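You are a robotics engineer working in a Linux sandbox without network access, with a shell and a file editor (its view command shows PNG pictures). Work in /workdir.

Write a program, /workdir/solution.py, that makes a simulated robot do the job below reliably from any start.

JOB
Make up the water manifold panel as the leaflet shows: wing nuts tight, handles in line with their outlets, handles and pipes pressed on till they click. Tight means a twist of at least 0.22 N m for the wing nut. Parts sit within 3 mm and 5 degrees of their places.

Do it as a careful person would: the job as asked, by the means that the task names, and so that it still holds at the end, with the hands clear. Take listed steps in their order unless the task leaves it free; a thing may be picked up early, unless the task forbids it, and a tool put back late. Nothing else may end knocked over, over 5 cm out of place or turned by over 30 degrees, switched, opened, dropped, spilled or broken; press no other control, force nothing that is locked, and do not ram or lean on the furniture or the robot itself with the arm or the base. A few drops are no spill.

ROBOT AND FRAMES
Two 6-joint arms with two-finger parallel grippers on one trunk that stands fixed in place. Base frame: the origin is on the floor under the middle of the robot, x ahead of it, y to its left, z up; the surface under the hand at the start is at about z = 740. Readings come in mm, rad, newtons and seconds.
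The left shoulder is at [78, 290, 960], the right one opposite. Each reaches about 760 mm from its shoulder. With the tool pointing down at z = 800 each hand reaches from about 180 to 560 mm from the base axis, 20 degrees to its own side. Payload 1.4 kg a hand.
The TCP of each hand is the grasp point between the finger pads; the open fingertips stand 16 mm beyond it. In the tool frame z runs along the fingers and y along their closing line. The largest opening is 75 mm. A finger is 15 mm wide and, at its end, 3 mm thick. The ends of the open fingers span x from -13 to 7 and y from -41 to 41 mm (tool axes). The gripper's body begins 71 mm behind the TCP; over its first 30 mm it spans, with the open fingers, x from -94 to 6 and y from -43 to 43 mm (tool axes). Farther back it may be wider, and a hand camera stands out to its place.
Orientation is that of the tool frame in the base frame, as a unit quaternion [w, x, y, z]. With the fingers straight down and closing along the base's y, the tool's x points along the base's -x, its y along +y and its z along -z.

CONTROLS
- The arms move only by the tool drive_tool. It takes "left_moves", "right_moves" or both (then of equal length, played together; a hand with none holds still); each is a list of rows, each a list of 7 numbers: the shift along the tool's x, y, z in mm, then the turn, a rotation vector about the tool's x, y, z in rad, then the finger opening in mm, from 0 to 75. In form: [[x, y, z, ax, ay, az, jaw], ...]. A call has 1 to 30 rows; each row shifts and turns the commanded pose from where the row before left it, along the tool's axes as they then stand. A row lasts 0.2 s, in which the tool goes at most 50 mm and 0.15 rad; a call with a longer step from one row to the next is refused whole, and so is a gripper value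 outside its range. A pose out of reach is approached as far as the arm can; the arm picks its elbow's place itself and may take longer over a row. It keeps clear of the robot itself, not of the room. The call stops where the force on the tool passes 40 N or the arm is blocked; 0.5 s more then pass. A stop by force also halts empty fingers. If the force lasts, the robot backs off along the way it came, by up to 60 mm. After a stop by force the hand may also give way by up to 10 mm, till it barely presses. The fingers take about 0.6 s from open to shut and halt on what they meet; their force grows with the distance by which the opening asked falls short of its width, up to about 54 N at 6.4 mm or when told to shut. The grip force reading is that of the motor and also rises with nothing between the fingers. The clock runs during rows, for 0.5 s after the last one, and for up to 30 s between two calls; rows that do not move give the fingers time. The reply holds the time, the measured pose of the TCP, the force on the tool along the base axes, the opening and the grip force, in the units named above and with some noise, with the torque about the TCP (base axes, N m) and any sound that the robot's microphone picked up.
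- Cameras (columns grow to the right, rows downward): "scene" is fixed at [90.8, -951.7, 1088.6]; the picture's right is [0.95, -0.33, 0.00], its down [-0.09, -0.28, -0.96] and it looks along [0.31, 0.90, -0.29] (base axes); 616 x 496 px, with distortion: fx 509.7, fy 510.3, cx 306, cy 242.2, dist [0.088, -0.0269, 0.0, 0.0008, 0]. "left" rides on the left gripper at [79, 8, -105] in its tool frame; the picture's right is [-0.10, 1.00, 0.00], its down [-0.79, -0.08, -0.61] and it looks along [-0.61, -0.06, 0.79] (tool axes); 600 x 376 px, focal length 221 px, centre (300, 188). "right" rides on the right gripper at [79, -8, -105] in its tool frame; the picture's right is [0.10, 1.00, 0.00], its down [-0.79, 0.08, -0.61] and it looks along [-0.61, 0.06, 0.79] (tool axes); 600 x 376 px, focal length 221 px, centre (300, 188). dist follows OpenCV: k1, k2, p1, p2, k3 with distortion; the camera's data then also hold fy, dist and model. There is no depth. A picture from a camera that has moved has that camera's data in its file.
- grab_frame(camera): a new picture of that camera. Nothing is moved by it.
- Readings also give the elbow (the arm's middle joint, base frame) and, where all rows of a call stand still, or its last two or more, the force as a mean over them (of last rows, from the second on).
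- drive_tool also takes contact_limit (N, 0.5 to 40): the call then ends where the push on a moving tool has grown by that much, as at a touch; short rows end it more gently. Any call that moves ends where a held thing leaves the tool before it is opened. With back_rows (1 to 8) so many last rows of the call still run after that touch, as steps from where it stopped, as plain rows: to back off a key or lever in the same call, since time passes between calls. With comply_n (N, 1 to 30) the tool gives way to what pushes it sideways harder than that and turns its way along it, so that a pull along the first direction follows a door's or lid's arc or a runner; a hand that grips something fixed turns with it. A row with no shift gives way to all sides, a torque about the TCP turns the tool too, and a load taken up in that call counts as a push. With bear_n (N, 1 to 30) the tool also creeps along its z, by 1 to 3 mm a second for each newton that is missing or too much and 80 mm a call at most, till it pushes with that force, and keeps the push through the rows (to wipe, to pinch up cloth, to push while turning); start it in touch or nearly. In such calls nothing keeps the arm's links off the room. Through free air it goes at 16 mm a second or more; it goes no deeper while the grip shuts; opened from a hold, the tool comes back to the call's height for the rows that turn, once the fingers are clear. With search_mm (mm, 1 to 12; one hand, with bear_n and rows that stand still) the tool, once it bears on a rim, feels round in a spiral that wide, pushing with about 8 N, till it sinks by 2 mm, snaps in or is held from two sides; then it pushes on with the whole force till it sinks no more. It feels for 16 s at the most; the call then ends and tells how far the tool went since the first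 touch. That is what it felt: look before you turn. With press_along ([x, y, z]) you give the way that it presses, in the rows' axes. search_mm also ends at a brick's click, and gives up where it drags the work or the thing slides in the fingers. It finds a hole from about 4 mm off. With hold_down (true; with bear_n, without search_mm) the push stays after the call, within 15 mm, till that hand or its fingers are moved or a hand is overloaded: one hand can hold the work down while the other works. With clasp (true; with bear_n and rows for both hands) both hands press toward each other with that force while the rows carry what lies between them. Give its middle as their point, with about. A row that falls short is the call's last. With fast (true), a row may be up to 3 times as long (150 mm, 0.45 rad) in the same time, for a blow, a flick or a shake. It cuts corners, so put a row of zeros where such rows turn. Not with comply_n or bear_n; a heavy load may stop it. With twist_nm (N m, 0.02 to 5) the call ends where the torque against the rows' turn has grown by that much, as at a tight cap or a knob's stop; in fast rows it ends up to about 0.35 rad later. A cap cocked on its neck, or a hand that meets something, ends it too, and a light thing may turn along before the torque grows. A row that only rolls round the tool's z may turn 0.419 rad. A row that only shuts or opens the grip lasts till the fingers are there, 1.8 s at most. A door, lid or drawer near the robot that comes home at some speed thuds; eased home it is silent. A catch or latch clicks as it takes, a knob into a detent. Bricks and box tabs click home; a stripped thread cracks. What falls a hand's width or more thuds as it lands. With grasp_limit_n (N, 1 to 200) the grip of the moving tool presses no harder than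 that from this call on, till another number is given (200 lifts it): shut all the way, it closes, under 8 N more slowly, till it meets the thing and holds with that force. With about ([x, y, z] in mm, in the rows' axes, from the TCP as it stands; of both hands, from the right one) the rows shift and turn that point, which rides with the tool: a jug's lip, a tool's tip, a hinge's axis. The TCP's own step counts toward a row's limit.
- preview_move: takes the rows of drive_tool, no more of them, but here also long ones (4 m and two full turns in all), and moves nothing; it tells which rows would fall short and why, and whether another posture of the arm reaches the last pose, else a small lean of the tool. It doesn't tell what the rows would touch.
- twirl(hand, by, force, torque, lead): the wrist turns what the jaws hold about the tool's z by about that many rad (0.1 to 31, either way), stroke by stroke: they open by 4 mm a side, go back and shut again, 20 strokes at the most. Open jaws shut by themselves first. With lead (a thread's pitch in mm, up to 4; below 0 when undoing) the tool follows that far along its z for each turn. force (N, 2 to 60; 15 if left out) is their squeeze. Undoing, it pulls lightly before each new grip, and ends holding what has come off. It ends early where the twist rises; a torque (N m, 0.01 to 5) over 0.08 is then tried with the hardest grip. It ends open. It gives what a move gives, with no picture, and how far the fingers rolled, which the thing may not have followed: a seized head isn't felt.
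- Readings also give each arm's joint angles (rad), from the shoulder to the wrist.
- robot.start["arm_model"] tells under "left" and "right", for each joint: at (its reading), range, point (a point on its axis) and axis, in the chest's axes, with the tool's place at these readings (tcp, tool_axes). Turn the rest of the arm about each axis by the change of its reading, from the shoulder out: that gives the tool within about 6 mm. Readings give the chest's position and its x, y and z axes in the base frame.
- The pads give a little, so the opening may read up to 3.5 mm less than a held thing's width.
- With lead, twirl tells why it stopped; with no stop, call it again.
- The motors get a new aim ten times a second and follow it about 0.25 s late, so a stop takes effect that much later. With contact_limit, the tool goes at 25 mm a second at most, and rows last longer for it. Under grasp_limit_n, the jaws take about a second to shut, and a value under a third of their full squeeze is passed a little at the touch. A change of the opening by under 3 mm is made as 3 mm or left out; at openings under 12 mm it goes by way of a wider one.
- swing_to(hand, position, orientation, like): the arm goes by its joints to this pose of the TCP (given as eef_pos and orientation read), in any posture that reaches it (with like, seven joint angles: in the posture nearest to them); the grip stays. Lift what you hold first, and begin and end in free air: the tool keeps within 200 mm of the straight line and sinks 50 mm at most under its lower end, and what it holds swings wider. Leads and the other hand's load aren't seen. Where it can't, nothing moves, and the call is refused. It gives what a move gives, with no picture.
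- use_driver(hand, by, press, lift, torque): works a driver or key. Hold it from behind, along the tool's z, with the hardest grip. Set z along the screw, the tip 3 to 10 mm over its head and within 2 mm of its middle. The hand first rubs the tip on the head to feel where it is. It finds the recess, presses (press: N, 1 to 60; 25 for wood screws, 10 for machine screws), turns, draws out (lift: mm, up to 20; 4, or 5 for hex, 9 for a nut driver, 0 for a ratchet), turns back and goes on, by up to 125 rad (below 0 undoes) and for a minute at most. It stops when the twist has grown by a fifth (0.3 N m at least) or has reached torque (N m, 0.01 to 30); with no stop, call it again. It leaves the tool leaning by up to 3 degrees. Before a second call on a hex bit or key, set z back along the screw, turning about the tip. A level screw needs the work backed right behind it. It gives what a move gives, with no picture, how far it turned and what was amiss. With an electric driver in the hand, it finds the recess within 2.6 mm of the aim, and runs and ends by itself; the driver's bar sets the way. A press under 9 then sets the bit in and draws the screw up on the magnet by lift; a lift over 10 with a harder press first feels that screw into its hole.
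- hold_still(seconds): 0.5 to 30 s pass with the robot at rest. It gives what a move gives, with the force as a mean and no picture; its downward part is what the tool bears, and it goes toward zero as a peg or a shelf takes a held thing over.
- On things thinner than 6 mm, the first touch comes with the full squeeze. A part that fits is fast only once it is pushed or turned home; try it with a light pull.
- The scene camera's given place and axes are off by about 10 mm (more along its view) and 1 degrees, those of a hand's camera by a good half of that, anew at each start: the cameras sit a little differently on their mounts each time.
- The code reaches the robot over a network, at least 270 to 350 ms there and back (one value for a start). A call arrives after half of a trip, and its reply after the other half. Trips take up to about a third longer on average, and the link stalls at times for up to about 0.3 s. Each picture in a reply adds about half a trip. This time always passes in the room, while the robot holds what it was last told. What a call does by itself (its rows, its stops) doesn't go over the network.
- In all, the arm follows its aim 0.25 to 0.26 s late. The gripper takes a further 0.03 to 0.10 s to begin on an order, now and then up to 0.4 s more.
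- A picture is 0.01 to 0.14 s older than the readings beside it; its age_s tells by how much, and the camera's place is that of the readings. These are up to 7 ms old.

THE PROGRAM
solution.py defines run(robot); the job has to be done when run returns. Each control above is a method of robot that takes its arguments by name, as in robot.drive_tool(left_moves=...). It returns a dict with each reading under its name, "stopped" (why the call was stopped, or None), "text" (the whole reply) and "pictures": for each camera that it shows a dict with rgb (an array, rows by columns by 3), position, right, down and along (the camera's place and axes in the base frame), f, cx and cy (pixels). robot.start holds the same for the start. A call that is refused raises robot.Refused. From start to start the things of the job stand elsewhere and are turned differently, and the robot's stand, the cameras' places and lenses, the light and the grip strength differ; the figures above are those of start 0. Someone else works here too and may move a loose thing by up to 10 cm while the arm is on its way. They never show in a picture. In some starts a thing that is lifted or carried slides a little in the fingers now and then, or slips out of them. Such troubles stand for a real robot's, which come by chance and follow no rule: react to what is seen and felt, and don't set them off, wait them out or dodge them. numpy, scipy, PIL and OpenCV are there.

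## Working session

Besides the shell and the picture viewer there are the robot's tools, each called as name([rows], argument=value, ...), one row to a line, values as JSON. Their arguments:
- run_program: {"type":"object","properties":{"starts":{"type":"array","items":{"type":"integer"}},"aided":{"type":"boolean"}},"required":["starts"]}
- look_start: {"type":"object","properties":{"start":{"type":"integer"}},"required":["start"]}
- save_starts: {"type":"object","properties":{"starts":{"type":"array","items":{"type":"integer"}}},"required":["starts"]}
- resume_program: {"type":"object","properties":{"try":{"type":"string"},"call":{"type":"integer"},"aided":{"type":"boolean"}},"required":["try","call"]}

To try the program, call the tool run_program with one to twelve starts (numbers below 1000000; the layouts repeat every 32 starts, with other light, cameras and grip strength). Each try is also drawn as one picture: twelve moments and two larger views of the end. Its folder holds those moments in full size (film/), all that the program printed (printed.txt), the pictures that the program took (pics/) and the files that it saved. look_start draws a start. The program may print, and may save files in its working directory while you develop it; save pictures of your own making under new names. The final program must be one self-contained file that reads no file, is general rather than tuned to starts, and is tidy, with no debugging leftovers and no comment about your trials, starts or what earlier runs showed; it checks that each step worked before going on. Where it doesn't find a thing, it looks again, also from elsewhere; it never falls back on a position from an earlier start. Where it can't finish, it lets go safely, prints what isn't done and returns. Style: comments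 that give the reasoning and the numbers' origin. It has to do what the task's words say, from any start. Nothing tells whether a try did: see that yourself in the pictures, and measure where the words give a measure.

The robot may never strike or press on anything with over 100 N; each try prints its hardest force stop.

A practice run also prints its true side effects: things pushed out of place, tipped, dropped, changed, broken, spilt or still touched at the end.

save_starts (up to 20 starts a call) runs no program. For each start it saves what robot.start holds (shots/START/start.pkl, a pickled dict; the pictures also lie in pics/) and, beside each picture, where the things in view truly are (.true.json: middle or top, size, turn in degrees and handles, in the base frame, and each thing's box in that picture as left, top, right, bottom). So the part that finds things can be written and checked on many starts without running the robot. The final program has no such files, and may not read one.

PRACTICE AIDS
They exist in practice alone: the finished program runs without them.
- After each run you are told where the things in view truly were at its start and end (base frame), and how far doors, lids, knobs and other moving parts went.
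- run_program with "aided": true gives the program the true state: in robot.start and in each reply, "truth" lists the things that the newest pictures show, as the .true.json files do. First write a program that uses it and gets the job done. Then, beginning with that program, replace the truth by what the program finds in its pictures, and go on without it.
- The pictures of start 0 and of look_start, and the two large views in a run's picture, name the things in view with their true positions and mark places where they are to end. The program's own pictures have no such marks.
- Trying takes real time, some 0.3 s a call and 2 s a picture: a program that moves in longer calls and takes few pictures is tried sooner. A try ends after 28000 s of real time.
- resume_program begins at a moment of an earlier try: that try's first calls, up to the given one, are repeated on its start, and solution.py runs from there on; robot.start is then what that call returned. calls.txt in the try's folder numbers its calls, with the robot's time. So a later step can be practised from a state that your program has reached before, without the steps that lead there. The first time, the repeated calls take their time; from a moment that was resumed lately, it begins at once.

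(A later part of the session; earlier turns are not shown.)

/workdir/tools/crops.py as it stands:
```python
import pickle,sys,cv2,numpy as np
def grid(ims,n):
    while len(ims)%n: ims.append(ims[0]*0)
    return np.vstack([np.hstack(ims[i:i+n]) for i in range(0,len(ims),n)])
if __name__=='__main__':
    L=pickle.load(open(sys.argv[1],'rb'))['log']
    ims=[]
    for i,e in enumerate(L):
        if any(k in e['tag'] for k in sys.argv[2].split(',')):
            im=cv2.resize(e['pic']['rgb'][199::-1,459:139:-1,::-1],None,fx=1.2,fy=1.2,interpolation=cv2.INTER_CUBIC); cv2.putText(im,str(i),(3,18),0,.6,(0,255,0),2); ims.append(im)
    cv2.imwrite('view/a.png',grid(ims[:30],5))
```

```bash
cd /workdir; cat tools/tr.sh; cat exp/full.py; cat exp/debug.py; ls runs | tail -20; du -sh runs; df -h . | tail -1
```

```text
#!/bin/sh
# tr.sh run from to [width] [grep -v pattern]
awk -v a=$2 -v b=$3 '{n=substr($1,2)+0} n>=a&&n<=b' /workdir/runs/$1/trace.txt | grep -v "${5:-zzzz}" | sed 's/^\[\([0-9]*\) [0-9]*s\] */\1 /; s/  */ /g; s/true-est/te/' | cut -c1-${4:-150}
_print = print; SEAT = [None]; NSTEP = [0]; TROUBLES = []
def rel(b, part):
    """truth of the part in the true panel's frame (middle), yaw and tilt"""
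    T = b.robot.truth or []; P = [t for t in T if 'panel' in t['name']]
    if P: b.true_panel = P[0]
    if not hasattr(b, 'true_panel'): return ''
    P = b.true_panel; words = part.name.split(); c = [t for t in T if all(w in t['name'] for w in words)]
    if not c: return ''
    R = spin(UP, np.radians(P['yaw'] + 90)); mine = carry(inv(b.panel.T), part.middle[None])[0]
    f = lambda t: (np.array(t['centre']) - [*P['centre'][:2], 772]) @ R
    t = min(c, key=lambda t: np.linalg.norm(f(t) - mine))
    return 'true-est %s yaw %d tilt %d' % ((f(t) - mine).round(1), (t['yaw'] - P['yaw'] + 90) % 180 - 90, t['tilt']) if np.linalg.norm(f(t) - mine) < 30 else 'true?'
def ms(b, part, seat): s, t, y = b.miss(part, seat); return '%s t%.1f y%.1f' % (s.round(1), t, y)
def job_hooks():
    global print
    def print(*a):
        say('PRINT', *a); TROUBLES.append(' '.join(map(str, a)).replace('Trouble: ', '')[:70])
    NOTE.append(lambda b, arm: (ms(b, arm.held, SEAT[0]) + ' ' + rel(b, arm.held)) if arm.held is not None and SEAT[0] is not None else rel(b, WATCH[0] or arm.held) if WATCH[0] or arm.held else '')
    @hook(Job, 'attempt')
    def _(f, b, step, *a):
        say('STEP', step.__name__, *[getattr(x, 'name', '') for x in a[:1]]); ok = f(b, step, *a)
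        if ok and step.__name__ != 'park': NSTEP[0] += 1; mark(b, '%02d' % NSTEP[0])
        dump()
        if len(TROUBLES) >= MOST[0] or os.path.exists('/workdir/STOP') or os.path.exists('STOP'): raise KeyboardInterrupt
        return ok
    @hook(Hands, 'route')
    def _(f, b, part, *a):
        t = time.time(); r = f(b, part, *a)
        say('ROUTE', part.name, part.middle.round(), 'tilt %.0f cost %.1f' % (np.degrees(np.arccos(part.T[2, 2].clip(-1, 1))), r.cost), r.arm.hand, 'w', part.kind.width[r.way], 'd', part.kind.depth[r.way], 'lean', np.degrees([lean_of(part.T @ r.pick), lean_of(r.target @ r.hold)]).round(), 'goal', r.goal, r.target[:3, 3].round(), '%.0fs' % (time.time() - t)); return r
    @hook(Hands, 'shove')
    def _(f, b, part): say('SHOVE', part.name, part.middle.round()); f(b, part); say('SHOVED', part.middle.round())
    @hook(Hands, 'take')
    def _(f, b, r): SEAT[0] = None; ROUTE[0] = r; f(b, r); ROUTE[0] = None
    @hook(Arm, 'grip')
    def _(f, a, o):
        r = ROUTE[0]; e = err(a.T, r.part.T @ r.pick) if r and o == 0 else None; f(a, o)
        if e is not None: say(' grip', e, a.opening)
    @hook(Hands, 'offer')
    def _(f, b, arm, seat, mouth): SEAT[0] = seat; f(b, arm, seat, mouth)
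    @hook(Arm, 'settle')
    def _(f, a, T, shake=3):
        f(a, T, shake)
        if shake < 2: say(' down' if shake else ' press', ms(BENCH[0], a.held, SEAT[0]) if SEAT[0] is not None and a.held else err(a.T, T), 'push %.0f' % (((a.held.kind.mass if a.held else 0) - a.load) * 9.81), 'F', a.reply.get(a.hand + '_mean force', a.reply[a.hand + '_force']), a.sounds)
        else: say(' settle', a.hand[0], err(a.T, T), 'lead', ((a.lead - a.sag(a.q)) * 1000).round(), *(['trim', (a.trim * np.ones(6) * 1000).round()] if a.load > 0 else []))
    @hook(Arm, 'take_aim')
    def _(f, a):
        T, t = a.T, a.reply['time']; f(a)
        if apart(T, a.T)[0] > 3 or a.reply['time'] == t: say(' AIM moved', err(a.T, T), a.reply['time'] - t)
    @hook(Job, 'check')
    def _(f, b, part, seat, *a): say('CHECK', part.name, ms(b, part, seat), rel(b, part)); f(b, part, seat, *a)
    @hook(Job, 'plan_stroke')
    def _(f, b, nut, snug):
        p = f(b, nut, snug); PLAN[0] = '%s w%.0f d%.0f lean %.0f plan %.2f' % (p[0].hand[0], nut.kind.width[p[1]], nut.kind.depth[p[1]], np.degrees(lean_of(nut.T @ p[2])), p[3][-1]); return p
    @hook(Job, 'stroke')
    def _(f, b, nut, snug):
        FOLLOW[0] = ''; out = f(b, nut, snug); say('STROKE', PLAN[0], out, 'z %.1f' % (inv(b.panel.T) @ nut.T)[2, 3], FOLLOW[0]); return out
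    @hook(Arm, 'follow')
    def _(f, a, way, **how):
        out = f(a, way, **how); FOLLOW[0] += ' %.0fN/%.2f' % (np.linalg.norm(a.reply[a.hand + '_force']), a.reply[a.hand + '_ft_torque'][2]); return out
MOST = [14]; RESUME = [None]; ROUTE = [None]; PLAN = [None]; FOLLOW = ['']
MORE.append(job_hooks)
def experiment(robot):
    try:
        if RESUME[0]: NSTEP[0] = int(RESUME[0][-6:-4]); resumed(robot, RESUME[0], Job).build()
        else: RUN(robot)
    except KeyboardInterrupt: _print('ABORTED')
    finally: _print(len(TROUBLES) - 1, 'troubles:', '; '.join(TROUBLES[:6] + TROUBLES[6:][-2:]))

# ---- development only
import pickle, time, os, sys, traceback, copy
np.set_printoptions(suppress=True, linewidth=200, precision=2)
LOG = dict(views=[], calls=[]); T0 = time.time(); NCALL = [0]; VERBOSE = [0]; START = [None]; BENCH = [None]
def say(*a):
    s = '[%d %.0fs] ' % (NCALL[0], time.time() - T0) + ' '.join(str(x) for x in a)
    open('trace.txt', 'a').write(s + '\n')
def err(A, B):
    return np.r_[A[:3, 3] - B[:3, 3], np.degrees(rotvec(A[:3, :3] @ B[:3, :3].T))].round(1)
class Spy:
    def __init__(s, r): s.r = r; s.start = r.start; s.Refused = r.Refused; s.truth = r.start.get('truth')
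    def __getattr__(s, n):
        f = getattr(s.r, n)
        def g(**k):
            NCALL[0] += 1; out = f(**k)
            if out.get('truth'): s.truth = out['truth']
            LOG['calls'].append((NCALL[0], n, k, {a: b for a, b in out.items() if a not in ('pictures', 'text')}))
            if n != 'grab_frame':
                h = k.get('hand') or ('left' if 'left_moves' in k else 'right')
                extra = [l for l in out['text'].split('\n') if not l.startswith(('time', 'left', 'right', 'chest', 'stopped')) and 'so far' not in l]
                if VERBOSE[0] or out['stopped'] or extra:
                    say('   ', len(k.get(h + '_moves', [])), {a: b for a, b in k.items() if 'moves' not in a}, out.get(h + '_eef_pos'), 'F', out.get(h + '_mean force', out.get(h + '_force')), 'M', out.get(h + '_ft_torque'), 'o', out.get(h + '_opening'), (out['stopped'] or '')[:80], extra or '')
            return out
        return g
def state(b):
    m = b.world.members
    return dict(P=b.world.P.copy(), m=[{k: (('ref', m.index(v)) if any(v is x for x in m) else v) for k, v in t.__dict__.items()
        if k in ('local', 'carrier', 'error', 'q', 'q_seen', 'load', 'balance', 'aim', 'jaw', 'held', 'mount', 'seat', 'opening', 'way', 'cornered', 'home', 'trim', 'misses', 'tight', 'stalls')} for t in m], leaflet=b.leaflet.local.copy())
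def restore(b, s):
    if 'leaflet' in s: b.leaflet.local = s['leaflet']
    m = b.world.members; b.world.P = s['P'].copy() if 'P' in s else b.world.P
    for t, d in zip(m, s['m']):
        for k, v in d.items():
            if k not in ('opening', 'width'): setattr(t, k, m[v[1]] if isinstance(v, tuple) and len(v) and isinstance(v[0], str) and v[0] == 'ref' else v)
        if 'opening' in d: t.set(t.q, d['opening'])
def mark(b, name):
    say('MARK', name); pickle.dump(dict(state(b), call=NCALL[0], start=START[0]), open('mark_%s.pkl' % name, 'wb'))
def short(t): return ''.join(w[:3] for w in t.name.split()[:2])
def hook(cls, name):
    def deco(g):
        f = getattr(cls, name); setattr(cls, name, lambda s, *a, **k: g(f, s, *a, **k))
    return deco
def log_view(b, v):
    st = state(b); del st['P']; LOG['views'].append(dict(copy.deepcopy(st), call=NCALL[0], hand=v.limb.hand, report={b.world.members.index(t): r for t, r in v.report.items()})); v.index = len(LOG['views']) - 1
def hooks():
    @hook(Lookout, '__init__')
    def _(f, b, robot): f(b, robot); BENCH[0] = b
    @hook(View, 'anchor')
    def _(f, v, thing):
        f(v, thing); b = BENCH[0]; log_view(b, v); arm = v.limb
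        say(' look', v.index, arm.hand[0], ' '.join('%s %.2f' % (short(t), q) for t, (q, n) in v.report.items() if n > 25 and (q < .45 and t.name != 'fingers' or t is arm.held or t is b.panel or t is WATCH[0])), *[f(b, arm) for f in NOTE])
    @hook(Lookout, 'look')
    def _(f, b, arm, watch=None, *a, **k): WATCH[0] = watch; return f(b, arm, watch, *a, **k)
    @hook(Search, 'share')
    def _(f, s, T):
        q = f(s, T); say(' search', s.kind.name, s.point.round(), '->', carry(T, s.kind.shape.middle[None])[0].round(), 'tilt %.0f' % np.degrees(np.arccos(T[2, 2].clip(-1, 1))), '%.2f' % q); return q
    for name in MORE: name()
WATCH = [None]; MORE = []; NOTE = []
def dump(): LOG['start'] = START[0]; pickle.dump(LOG, open('log.pkl', 'wb'))
RUN = run
def run(robot):
    r = Spy(robot); START[0] = robot.start; hooks()
    try: experiment(r)
    except Exception: print(traceback.format_exc()[-300:]); say(traceback.format_exc())
    dump(); print('calls', NCALL[0], 'secs', round(time.time() - T0), 'cpu', round(time.process_time()))
def resumed(robot, path, cls):
    s = pickle.load(open(path, 'rb')); now = robot.start; robot.start = START[0] = s['start']; b = cls(robot); restore(b, s); NCALL[0] = s['call']; b.surveyed = True
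    return b
def truth(b, word, near):
    c = [t for t in b.robot.truth or [] if word in t['name']]
    if not c: return None
    t = min(c, key=lambda t: np.linalg.norm(np.array(t['centre']) - near)); return t['centre'], t['yaw'], t['tilt']
021_start5
022_start2
023_start0
023_start16
023_start2
023_start28
024_start0
024_start7
025_start15
025_start16
025_start28
025_start5
026_start0
026_start13
026_start24
026_start28
027_start15
027_start16
027_start24
027_start5
1.7G	runs
/dev/vda        252G  3.2G   78G   4% /
```

```bash
cd /workdir; for s in 5 15 16 24; do echo "== $s"; grep -n -i "trouble" runs/027_start$s/trace.txt | cut -c1-170; tail -1 runs/027_start$s/calls.txt | cut -c1-100; done
```

```text
== 5
170:[178 442s] PRINT Trouble: I find no way to grip the clamp bar and put it in place
206:[224 573s] PRINT Trouble: I find no way to grip the clamp bar and put it in place
213:[233 587s] PRINT Trouble: the clamp bar lies otherwise than I planned for
221:[240 610s] PRINT Trouble: the grip on the clamp bar reads 0.0 mm
232:[258 680s] PRINT Trouble: I find no way to grip the clamp bar and put it in place
670:[1014 3023s] PRINT Trouble: the blue pipe has not clicked
806:[1173 3593s] PRINT Trouble: the blue pipe has not clicked
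839:[1214 3778s] PRINT Trouble: the blue pipe has not clicked
876:[1259 3990s] PRINT Trouble: the blue pipe has not clicked
913:[1303 4205s] PRINT Trouble: the blue pipe has not clicked
1343 3264.6 s drive_tool
== 15
39:[80 164s] PRINT Trouble: the hot manifold is not where I thought
126:[184 461s] PRINT Trouble: the clamp bar has turned in the fingers too far to be put in place
198:[277 701s] PRINT Trouble: the clamp bar has turned in the fingers too far to be put in place
662:[1135 3771s] PRINT Trouble: the blue handle does not go onto its seat
948:[1479 5606s] PRINT Trouble: the blue pipe has not clicked
1517 3614.4 s drive_tool
== 16
314:[636 1784s] PRINT Trouble: the red handle is not where I thought
1061 2478.7 s drive_tool
== 24
266:[518 1217s] PRINT Trouble: the grip on the wing nut reads 9.7 mm
277:[534 1257s] PRINT Trouble: the grip on the wing nut reads 0.0 mm
296:[557 1298s] PRINT Trouble: the grip on the wing nut reads 0.0 mm
307:[572 1331s] PRINT Trouble: the grip on the wing nut reads 0.0 mm
318:[588 1369s] PRINT Trouble: the grip on the wing nut reads 8.6 mm
432:[847 2197s] PRINT Trouble: the grip on the red handle reads 14.8 mm
696:[1090 2964s] PRINT Trouble: the blue handle has not clicked
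828:[1264 3426s] PRINT Trouble: I do not find a red handle
932:[1397 3804s] PRINT Trouble: I do not find a red handle
1045:[1510 4157s] PRINT Trouble: I do not find a red handle
1119:[1613 4463s] PRINT Trouble: I do not find a red handle
1229:[1726 4822s] PRINT Trouble: I do not find a red handle
1337:[1841 5192s] PRINT Trouble: I do not find a red handle
1452:[1955 5566s] PRINT Trouble: I do not find a red handle
1955 5201.6 s grab_frame
```

```bash
cd /workdir; sh tools/tr.sh 027_start15 60 100 170; echo ...; sh tools/tr.sh 027_start15 1020 1160 170 | head -130
```

```text
62 look 15 r pan 0.91 
65 look 16 r pan 0.96 
68 look 17 r pan 0.71 
71 look 18 r pan 0.89 
74 look 19 r pan 0.53 
77 look 20 r pan 0.84 
77 search hot manifold [ 537. -346. 774.] -> [ 545. -366. 781.] tilt 0 0.56
77 search cold manifold [513. 58. 774.] -> [527. 79. 779.] tilt 0 0.61
77 search red handle [ 369. -368. 761.] -> [ 370. -369. 763.] tilt 0 0.60
77 search red handle [ 529. -454. 761.] -> [ 525. -450. 764.] tilt 180 0.51
77 search red handle [ 547. -509. 761.] -> [ 551. -510. 762.] tilt 0 0.51
77 search blue handle [380. 69. 761.] -> [380. 70. 764.] tilt 0 0.56
77 search blue handle [ 352. -121. 761.] -> [ 348. -120. 762.] tilt 0 0.51
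77 search blue handle [465. 164. 761.] -> [469. 165. 762.] tilt 0 0.53
77 search clamp bar [416. 182. 762.] -> [419. 184. 760.] tilt 0 0.69
77 search clamp bar [ 438. -481. 762.] -> [ 446. -477. 760.] tilt 180 0.67
77 search wing nut [348. 192. 761.] -> [348. 186. 762.] tilt 90 0.66
77 search wing nut [ 372. -428. 760.] -> [ 372. -430. 762.] tilt 90 0.70
77 MARK 01
77 STEP fit_manifold hot manifold
77 ROUTE hot manifold [ 545. -366. 781.] tilt 0 cost 2.3 right w 30.4 d 8 lean [14. 14.] goal 0 [ 569. -149. 797.] 1s
80 look 21 r pan 0.91 hotman 0.05 te [-25.9 14.2 -1.5] yaw -86 tilt 0
80 PRINT Trouble: the hot manifold is not where I thought
80 STEP fit_manifold cold manifold
84 look 22 r pan 0.84 hotman 0.04 
87 look 23 r pan 0.87 hotman 0.02 
87 search hot manifold [ 545. -365. 781.] -> [ 519. -350. 780.] tilt 0 0.62
87 ROUTE cold manifold [527. 80. 779.] tilt 0 cost 4.1 right w 30.4 d 8 lean [22. 22.] goal 0 [ 509. -148. 797.] 0s
90 look 24 r pan 0.77 colman 0.68 te [-0.3 0.2 -0.7] yaw -86 tilt 0
91 settle r [ 0.7 0.6 3.2 0.1 -0.3 -0.1] lead [-1. 5. 2. -2. -2. -2.]
92 look 25 r pan 0.86 colman 0.69 te [-0.3 0.2 -0.8] yaw -86 tilt 0
93 settle r [ 1.4 0.1 3.2 0.2 -0.2 0.2] lead [ 2. 4. 4. -4. 2. 4.]
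94 grip [ 1.4 0.1 3.2 0.2 -0.2 0.2] 29.7
96 look 26 r pan 0.77 colman 0.63 te [-0.1 -0.4 -0.8] yaw -87 tilt 2
99 look 27 r pan 0.77 colman 0.68 [ 1.9 -3.8 35.3] t1.0 y-0.4 te [ 0.6 -0. -0.7] yaw 0 tilt 1
100 settle r [ 1. -1.6 0.7 -0.4 -0.1 0.1] lead [ 1. -3. 9. -6. -8. 1.] trim [0. 0. 0. 0. 0. 0.]
...
1020 down [ 1.1 0.3 15.9] t0.4 y-0.0 push 0 F [-7.4, -3.4, 4.6] 
1021 down [ 0.9 0.2 16.7] t0.7 y0.1 push 3 F [8.3, 1.8, 8.8] 
1022 down [ 0.9 -0. 16.6] t0.1 y0.1 push 6 F [3.5, 0.1, 9.1] 
1024 down [ 0.3 0.1 17.6] t0.2 y0.1 push 0 F [-0.3, 0.0, 2.6] 
1025 look 202 r pan 0.69 colman 0.29 bluhan 0.38 clabar 0.34 bluhan 0.51 [-0.3 0.4 17.5] t0.7 y0.0 true?
1026 settle r [ 0. -0.1 2.3 0.2 -0.1 0. ] lead [ 1. 5. 0. -3. 2. 2.]
1027 settle r [ 1.3 0.1 1.9 0.2 -0.3 -0.1] lead [ 1. 3. 3. 0. 1. -0.]
1028 settle r [ 1.5 0.1 1.9 0.1 -0.4 -0.1] lead [ 0. 3. 3. 1. -1. -1.]
1029 settle r [ 0.9 0.4 1.9 0.2 -0.3 -0.1] lead [ 0. 4. 1. 1. 1. -1.]
1030 down [ 1.1 0. 16. ] t0.6 y0.0 push 0 F [-3.5, -0.5, 8.1] 
1031 down [ 1. 0.1 16.8] t0.5 y-0.1 push 3 F [-3.4, -1.1, 5.0] 
1032 down [ 1. -0.2 17. ] t0.3 y-0.2 push 6 F [0.7, 0.7, 6.9] 
1034 down [ 2.4 0.2 18.3] t0.5 y-0.1 push 0 F [-10.7, -2.9, -0.3] 
1035 look 203 r pan 0.75 colman 0.30 bluhan 0.30 clabar 0.35 bluhan 0.53 [ 1.7 1.2 18.6] t0.2 y0.1 true?
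1036 settle r [ 1.5 0.9 2.3 0.2 -0.2 -0.1] lead [ 0. -3. 15. -8. 3. -2.]
1037 settle r [ 1.4 0.9 2.3 0.6 -0.4 -0.1] lead [ 2. 5. 0. 4. 7. -1.]
1038 settle r [ 1.6 0.5 2.3 0.3 -0.2 -0.2] lead [ 2. -1. 12. -6. 5. -3.]
1039 settle r [ 1.3 0.6 2.4 0.4 -0.6 -0.2] lead [ 1. 11. -9. 11. 4. -3.]
1040 down [ 0.9 0.7 16.6] t0.6 y-0.1 push 0 F [-7.5, -2.6, 6.3] 
1041 down [ 0.8 0.9 17.3] t0.4 y-0.1 push 3 F [-4.4, -1.1, 5.2] 
1042 down [ 0.6 0.8 17.4] t0.4 y-0.1 push 6 F [-7.0, -3.3, 4.9] 
1044 down [ 1. 0.5 18.4] t0.4 y-0.1 push 0 F [-8.3, -2.6, -0.7] 
1045 look 204 r pan 0.68 colman 0.33 bluhan 0.30 clabar 0.38 bluhan 0.53 [ 1.6 0.6 18.8] t0.2 y-0.3 true?
1046 settle r [ 1.4 -0.3 1.8 0.1 -0.3 -0.1] lead [ 1. 2. 4. -1. -1. -1.]
1047 settle r [ 1.1 0.3 1.9 0.2 -0.4 -0.1] lead [ 0. 6. -2. 4. 1. -2.]
1048 settle r [ 1.5 0.3 1.8 0.1 -0.3 -0. ] lead [ 0. 1. 7. -2. -1. 0.]
1049 settle r [ 1.7 -0.7 1.7 0.1 -0.3 -0.2] lead [ 3. 1. 5. -1. -0. -1.]
1050 down [ 1.7 1.6 16. ] t0.5 y-0.0 push 0 F [-4.3, -3.5, 7.7] 
1051 down [ 2.2 0.9 17.2] t0.3 y-0.1 push 3 F [7.7, 2.4, 9.0] 
1052 down [ 1.9 1. 17.1] t0.2 y-0.2 push 6 F [3.3, 0.7, 9.8] 
1054 down [ 2.6 0.4 20. ] t0.5 y-0.2 push 0 F [-1.6, -1.5, 2.0] 
1055 look 205 r pan 0.66 colman 0.31 bluhan 0.34 clabar 0.39 bluhan 0.64 [ 1.2 0.5 19.8] t1.5 y-0.7 true?
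1056 settle r [-0.5 -0.3 1.9 -0. 0.2 -0. ] lead [ 1. -0. 8. -12. 1. 0.]
1057 settle r [-0.7 -0. 1.9 -0. 0.2 -0. ] lead [ -0. 0. 7. -11. 1. -1.]
1058 settle r [-0.4 0.3 2. -0. 0.2 -0. ] lead [ -1. -1. 10. -13. 1. -1.]
1059 settle r [-0.5 0.6 2. -0.1 0.1 -0. ] lead [ -2. 0. 8. -11. -1. -2.]
1060 down [-2.1 -0.8 16.2] t0.3 y-0.1 push 0 F [-7.5, -2.9, 7.6] 
1061 down [-1.5 -1.3 17. ] t0.4 y-0.1 push 3 F [-8.0, -2.5, 5.1] 
1062 down [-2.3 0.1 16.9] t0.2 y-0.0 push 6 F [-7.6, -2.5, 6.0] 
1064 down [ 1.3 0.7 17.5] t0.2 y-0.1 push 0 F [-7.5, -2.9, -0.3] 
1065 look 206 r pan 0.72 colman 0.33 bluhan 0.33 clabar 0.39 bluhan 0.66 [ 0.5 0.2 18.2] t0.9 y-0.4 true?
1066 settle r [-0.5 0.3 2.1 0.3 0.1 -0.2] lead [ 1. 4. 0. -4. 5. -3.]
1067 settle r [-0.2 -0.2 2.4 0.2 0.1 -0.3] lead [ 1. 4. 3. -7. 3. -4.]
1068 settle r [-0.6 0.4 2.2 0.3 0.1 -0.2] lead [ 1. 5. 0. -4. 5. -3.]
1069 settle r [-0.3 -0.1 2.2 0.3 0.1 -0.2] lead [ 2. 4. 2. -5. 5. -2.]
1070 down [ 0.7 -1.3 16.8] t0.3 y-0.2 push 0 F [2.7, 1.3, 9.9] 
1071 down [ 0.3 -0.2 17.3] t0.5 y-0.1 push 3 F [-6.9, -2.8, 6.0] 
1072 down [ 0.1 -0.4 17.4] t0.3 y-0.2 push 6 F [-7.3, -1.8, 6.3] 
1074 down [ 1.4 -0.5 18.1] t0.3 y-0.4 push 0 F [7.8, 2.1, 4.8] 
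1075 look 207 r pan 0.74 colman 0.27 bluhan 0.41 clabar 0.41 bluhan 0.62 [ 0.8 -0.1 18.2] t0.1 y-0.3 true?
1076 settle r [ 1.1 -1. 2.6 -0.1 -0.2 -0.2] lead [ 2. 3. 6. -5. -3. -1.]
1077 settle r [ 0.8 -0.6 2.8 -0.1 -0.4 -0.2] lead [ 1. 6. 1. -2. -4. -2.]
1078 settle r [ 1. -1. 2.7 0.1 -0.4 -0.3] lead [ 3. 7. -2. 1. 0. -2.]
1079 settle r [ 0.9 -0.3 2.5 -0.1 -0.2 -0.3] lead [ 0. 3. 5. -5. -3. -5.]
1080 down [ 0.1 1.1 16.8] t0.4 y-0.2 push 0 F [-6.8, -2.3, 8.1] 
1081 down [-0. 1.5 17.6] t0.2 y-0.1 push 3 F [-8.2, -3.4, 4.5] 
1082 down [-0.3 1.8 17.7] t0.2 y-0.2 push 6 F [-6.5, -2.8, 6.1] 
1084 down [ 1.8 -0. 19.6] t0.5 y-0.3 push 0 F [-8.4, -2.7, 0.4] 
1085 look 208 r pan 0.74 colman 0.29 bluhan 0.44 clabar 0.40 bluhan 0.60 [ 1. 0. 19.2] t0.1 y-0.4 true?
1086 settle r [ 1.3 0.9 2.8 0.4 -0.4 -0.3] lead [ 1. 7. -1. 3. 4. -5.]
1087 settle r [ 1. 2.1 3. 0.3 -0.3 -0.2] lead [-2. 4. 6. -3. 3. -6.]
1088 settle r [ 1.2 1.1 3.1 0.3 -0.4 -0.2] lead [-0. 6. 2. 1. 2. -4.]
1089 settle r [ 1.2 0.7 2.7 0.4 -0.4 -0.2] lead [ 1. 7. -2. 4. 4. -2.]
1090 down [-0.1 0.5 17.1] t0.7 y-0.1 push 0 F [-4.3, -1.8, 8.2] 
1091 down [ 0.1 0.2 17.9] t0.6 y-0.2 push 3 F [-2.0, 0.8, 5.4] 
1092 down [-0.1 0.3 17.9] t0.6 y-0.2 push 6 F [1.3, 1.0, 8.7] 
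1094 down [ 3.3 1.5 18.8] t0.4 y-0.2 push 0 F [-6.1, -2.6, 0.0] 
1095 look 209 r pan 0.76 colman 0.28 bluhan 0.40 clabar 0.40 bluhan 0.61 [ 2.7 0.4 18.8] t0.2 y-0.4 true?
1096 settle r [ 0.7 -0.6 3. -0. -0.3 -0.3] lead [ 1. 6. 1. -3. -3. -4.]
1097 settle r [ 0.6 0.1 3. -0.1 -0.1 -0. ] lead [ -0. 1. 10. -10. -2. -1.]
1098 settle r [ 0.7 -0.7 2.8 -0.2 -0.2 -0.3] lead [ 1. 4. 5. -6. -4. -4.]
1099 settle r [ 0.3 0.4 2.8 -0.2 -0.3 -0.2] lead [-2. 5. 2. -4. -5. -5.]
1100 down [ 2.3 -0.4 17.1] t0.3 y-0.3 push 0 F [5.9, 1.7, 12.5] 
1101 down [ 2.2 0.3 18.1] t0.3 y-0.2 push 3 F [6.5, 1.8, 8.4] 
1102 down [ 2.1 0. 18. ] t0.4 y-0.3 push 6 F [-1.9, -0.4, 8.1] 
1104 down [ 1.7 0.2 18.5] t0.6 y-0.4 push 0 F [-7.0, -2.6, 0.3] 
1105 look 210 r pan 0.77 colman 0.29 clabar 0.38 bluhan 0.53 [ 1.6 0.3 18.6] t0.4 y-0.3 true?
1106 settle r [ 2.7 0. 2.9 -0.1 -0.7 -0.2] lead [-0. 2. 8. -1. -6. -4.]
1107 settle r [ 3. -1. 2.9 -0.1 -0.8 -0.2] lead [ 2. 5. 4. 3. -7. -2.]
1108 settle r [ 3. -1. 2.7 -0.1 -0.7 -0.2] lead [ 2. 3. 7. 0. -6. -2.]
1109 settle r [ 2.7 -0.7 2.8 -0. -0.8 -0.2] lead [ 2. 6. 1. 5. -5. -2.]
1110 down [ 0.8 0.7 17.6] t0.7 y-0.2 push 0 F [-5.9, -3.0, 7.2] 
1111 down [ 0.7 0.8 18.4] t0.7 y-0.2 push 3 F [-6.6, -2.7, 4.5] 
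1112 down [ 0.6 0.4 18.4] t0.7 y-0.4 push 6 F [5.6, 1.3, 11.3] 
1114 down [ 1.4 0.4 18.8] t0.5 y-0.2 push 0 F [8.7, 2.0, 4.7] 
1115 look 211 r pan 0.76 colman 0.28 clabar 0.41 bluhan 0.55 [ 1.3 0.3 18.6] t0.3 y-0.2 true?
1116 settle r [ 1.1 0.1 2.5 -0. -0.2 -0.3] lead [ 0. 1. 9. -7. -2. -4.]
1117 settle r [ 0.2 1.6 2.6 0.2 -0.3 -0.2] lead [-2. 7. -1. 0. 1. -7.]
1118 settle r [ 0.7 0.5 2.4 -0. -0.4 -0.4] lead [-1. 6. -1. 1. -3. -8.]
1119 settle r [ 0.3 1.2 2.6 0.3 -0.4 -0.2] lead [-1. 9. -6. 5. 2. -5.]
1120 down [ 1.2 -0.6 16.8] t0.4 y-0.2 push 0 F [-3.1, -1.4, 9.9] 
1121 down [ 1.2 -0.8 17.5] t0.3 y-0.2 push 3 F [-1.4, -0.4, 7.3] 
1122 down [ 1.2 -0.8 17.7] t0.3 y-0.4 push 6 F [-3.2, -1.3, 8.7] 
1124 down [ 1.6 -0.5 18.6] t0.3 y-0.4 push 0 F [7.0, 3.4, 4.1] 
1125 look 212 r pan 0.82 colman 0.29 clabar 0.37 bluhan 0.58 [ 1.3 0.1 18.8] t0.2 y-0.3 true?
1126 settle r [ 0.2 -0.9 2.8 -0.3 -0.2 -0.3] lead [-0. 6. 1. -5. -7. -4.]
1127 settle r [ 0.2 -0.7 2.8 -0.3 -0.1 -0.2] lead [-1. 3. 6. -9. -6. -3.]
1128 settle r [ 0.3 -1.3 2.8 -0.4 -0.1 -0.3] lead [ 0. 3. 6. -10. -8. -4.]
1129 settle r [ 0.2 -0.7 2.8 -0.3 -0.1 -0.2] lead [-0. 3. 6. -9. -6. -3.]
1130 down [ 0.8 1.1 17. ] t0.1 y-0.2 push 0 F [-5.8, -2.3, 8.2] 
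1131 down [ 0.9 0.9 18. ] t0.4 y-0.2 push 3 F [-7.6, -2.8, 4.4] 
1132 down [ 0.8 0.1 17.8] t0.4 y-0.3 push 6 F [-6.0, -2.3, 8.3] 
1134 down [ 1.2 -0. 18.5] t0.3 y-0.3 push 0 F [-3.4, 0.2, 1.2] 
1135 look 213 r pan 0.80 colman 0.29 clabar 0.38 bluhan 0.55 [ 1.2 0.2 18.8] t0.2 y-0.3 true?
1135 PRINT Trouble: the blue handle does not go onto its seat
1135 STEP fit_handle blue handle
1140 settle r [-1.5 -1.2 -0.3 -0.1 0.2 -0. ] lead [-0. 3. -7. -0. 2. -1.]
1141 9 {'contact_limit': 7} [384.1, 36.7, 777.2] F [-4.6, -5.2, 0.2] M [0.02, -0.01, -0.01] o 14.7 stopped in row 8 (right hand): the force on the tool changed by as much
1145 look 214 r pan 0.97 bluhan 0.88 te [ 0.9 0.5 -0. ] yaw -28 tilt 0
1151 look 215 l pan 0.80 colman 0.16 
1154 look 216 l pan 0.72 hotman 0.34 colman 0.32 redhan 0.33 clabar 0.40 
1154 search blue handle [375. 35. 763.] -> [375. 35. 763.] tilt 0 0.54
1154 ROUTE blue handle [ 347. -120. 762.] tilt 1 cost 1.3 right w 16.0 d 10 lean [ 9. 10.] goal 0 [ 473. -144. 811.] 1s
1159 look 217 r pan 0.76 colman 0.33 redhan 0.37 bluhan 0.39 bluhan 0.77 te [ 1.1 -0.5 0.7] yaw 42 tilt 0
1160 settle r [-1.8 0.2 -0.4 -0.1 0.2 0.4] lead [-3. 1. -3. -2. 1. 4.]
```

```bash
cd /workdir; sh tools/tr.sh 027_start15 975 1020 170 | head -70; cat tools/lg.py
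```

```text
975 look 189 l pan 0.66 hotman 0.41 bluhan 0.79 true?
976 settle l [-1.7 0.8 -0.5 0.2 0.3 -0. ] lead [-0. 1. -5. -2. -0. 0.]
977 look 190 l pan 0.65 bluhan 0.74 true?
978 settle l [-0.6 -0.1 1.1 -0.1 -0. -0. ] lead [-0. 5. -4. 0. 1. 0.]
979 grip [-0.6 -0.1 1.1 -0.1 -0. -0. ] 39.6
981 look 191 l pan 0.63 bluhan 0.65 true?
984 look 192 l pan 0.70 colman 0.40 bluhan 0.77 true?
985 down [-1. 0.6 -0. 0.1 0.1 -0.1] push 0 F [-0.1, 0.9, -0.5] 
988 look 193 l pan 0.68 colman 0.38 bluhan 0.78 true?
988 ROUTE blue handle [377. 33. 761.] tilt 9 cost 1.9 right w 16.0 d 10 lean [9. 0.] goal 0 [ 473. -144. 811.] 1s
994 look 194 r pan 0.90 bluhan 0.70 te [ 0.6 -0.2 1.1] yaw -31 tilt 0
995 settle r [ 1.2 0.3 0.8 0.2 -0.2 0. ] lead [ 1. 1. 1. 2. -1. 1.]
996 look 195 r pan 0.92 bluhan 0.68 te [ 0.6 -0.2 0.7] yaw -31 tilt 0
997 settle r [-0.3 -1.4 0.1 -0.2 -0. -0. ] lead [ 0. 3. -6. 0. -3. -0.]
998 grip [-0.3 -1.4 0.1 -0.2 -0. -0. ] 14.7
1000 look 196 r pan 0.86 bluhan 0.81 te [ 0.5 -0.2 0.7] yaw -30 tilt 7
1003 look 197 r pan 0.69 colman 0.31 bluhan 0.21 bluhan 0.64 [-1.2 -1.9 39. ] t0.4 y0.4 true?
1004 settle r [-2.1 -1.4 -2.7 -0.2 0.4 -0. ] lead [ 1. 1. -15. 5. -1. 0.]
1005 look 198 r pan 0.69 colman 0.30 bluhan 0.33 clabar 0.23 bluhan 0.53 [-2.6 -1.4 18.7] t0.5 y-0.2 true?
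1006 settle r [-1.1 -0.3 -1.2 -0.1 0.3 -0.1] lead [-0. -2. -1. -2. -0. -1.]
1007 settle r [ 1.5 0.4 0.8 0.1 -0.4 -0.2] lead [ 0. 2. 2. 4. -0. -3.]
1008 settle r [ 1.9 -0.5 0.6 -0. -0.1 0.1] lead [ 2. -6. 15. -6. -1. 3.]
1009 settle r [ 2.9 0.3 1.8 0.1 -0.5 0.2] lead [ 1. -4. 16. -3. -1. 3.]
1010 look 199 r pan 0.62 colman 0.29 bluhan 0.33 clabar 0.35 bluhan 0.59 [ 3.1 0.1 19.7] t1.7 y0.1 true?
1011 settle r [-0.1 -1. -1. 0. 0.2 -0.1] lead [ 2. -2. -2. 0. 2. 1.]
1012 settle r [ 1.4 0.6 2.1 0.1 -0.4 0.1] lead [-0. 3. 5. -0. 0. 1.]
1013 settle r [-1.5 -0.8 -0.8 -0.2 0.4 -0.1] lead [ 0. -2. -2. -4. -1. -1.]
1014 settle r [-2. -0.3 -1.2 0. 0.3 0.1] lead [ -0. 4. -14. 5. 2. 1.]
1015 look 200 r pan 0.58 colman 0.29 bluhan 0.42 clabar 0.25 bluhan 0.74 [-4.3 -0.8 18.5] t1.4 y-0.3 true?
1016 settle r [-1.2 -1. 0.5 -0.2 0.3 0.1] lead [ 0. -0. 1. -7. -2. 2.]
1017 settle r [ 1.1 -1. 0.9 0.1 -0.3 -0. ] lead [ 3. 4. -3. 4. 1. 3.]
1018 settle r [ 0.8 0.3 1. 0.1 -0.3 0.1] lead [-0. 3. -1. 3. 1. 2.]
1019 look 201 r pan 0.65 colman 0.29 bluhan 0.27 clabar 0.31 bluhan 0.49 [ 1.1 0.2 17.6] t0.8 y-0.1 true?
1020 down [ 1.1 0.3 15.9] t0.4 y-0.0 push 0 F [-7.4, -3.4, 4.6] 
import sys,os,glob,json; os.chdir('/workdir'); sys.path.insert(0,'tools')
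for f in 'head kin solid shapes world find space arm plan work hands job'.split():
    if os.path.exists(f'src/{f}.py'): exec(compile(open(f'src/{f}.py').read(),f'src/{f}.py','exec'))
exec(open('exp/debug.py').read())
from crops import grid
def say(*a): print(*a)
class Run:
    def __init__(s,name):
        s.dir=(glob.glob(f'runs/{name}')+glob.glob(f'runs/{name}*'))[0]; s.L=pickle.load(open(s.dir+'/log.pkl','rb')); s.start=s.L['start']; s._b=None
        s.pics=[c[0] for c in s.L['calls'] if c[1]=='grab_frame']; s.files=sorted((f for f in glob.glob(s.dir+'/pics/*.png') if not os.path.basename(f).startswith('000')),key=lambda f:int(os.path.basename(f).split('_')[0]))[-len(s.pics):]
    @property
    def b(s):
        if s._b is None: s._b=globals().get('Job',Lookout)(s)
        return s._b
    def picture(s,call):
        f=s.files[s.pics.index(call)]; p=json.load(open(f[:-4]+'.json')); p['rgb']=cv2.imread(f)[...,::-1]; return p
    def view(s,i):
        e=s.L['views'][i]; import copy; restore(s.b,copy.deepcopy(e)); a=s.b.arms[e['hand']=='right']; v=View(a,s.picture(e['call'])); v.anchor(s.b.panel if s.b.tray.local is None else s.b.tray); return v
    def show(s,i,z=3,crop=(170,40,430,230),dots=True):
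        v=s.view(i); im=overlay(s.b.world,v,z,crop=crop,dots=dots); cv2.putText(im,str(i),(3,18),0,.6,(255,255,0),2); return im
def overlay(w,v,s=3,things=None,crop=None,dots=True):
    things=things or [t for t in w.things() if t.name!='palm']
    e=Edges(v,things,3); im=cv2.resize(v.rgb[...,::-1],None,fx=s,fy=s,interpolation=cv2.INTER_CUBIC)
    im=(255*(im/255)**.75).astype('u1')
    if len(e.uv) and dots:
        o,sc=e.pick(np.zeros(len(e.uv)),np.ones(len(e.uv)))
        for u,a,b in zip(e.uv,o,sc): cv2.circle(im,tuple(((u+.5)*s).astype(int)),0 if s<3 else 1,(255,0,255) if abs(a)>1 else (0,255,0) if b>.3 else (0,255,255),-1)
    if crop: im=im[int(crop[1]*s):int(crop[3]*s),int(crop[0]*s):int(crop[2]*s)]
    return im[::-1,::-1].copy()
if __name__=='__main__':
    r=Run(sys.argv[1]); I=eval(sys.argv[2]); k=eval('dict(%s)'%(sys.argv[3] if len(sys.argv)>3 else '')); n=k.pop('n',2)
    cv2.imwrite('view/a.png',grid([r.show(i,**k) for i in I],n))
```

```bash
cd /workdir; OMP_NUM_THREADS=1 python3 tools/lg.py 027_start15 "[197,201,205,216]" "z=3,crop=(150,40,450,260),n=2"
```

```text
(no output)
```

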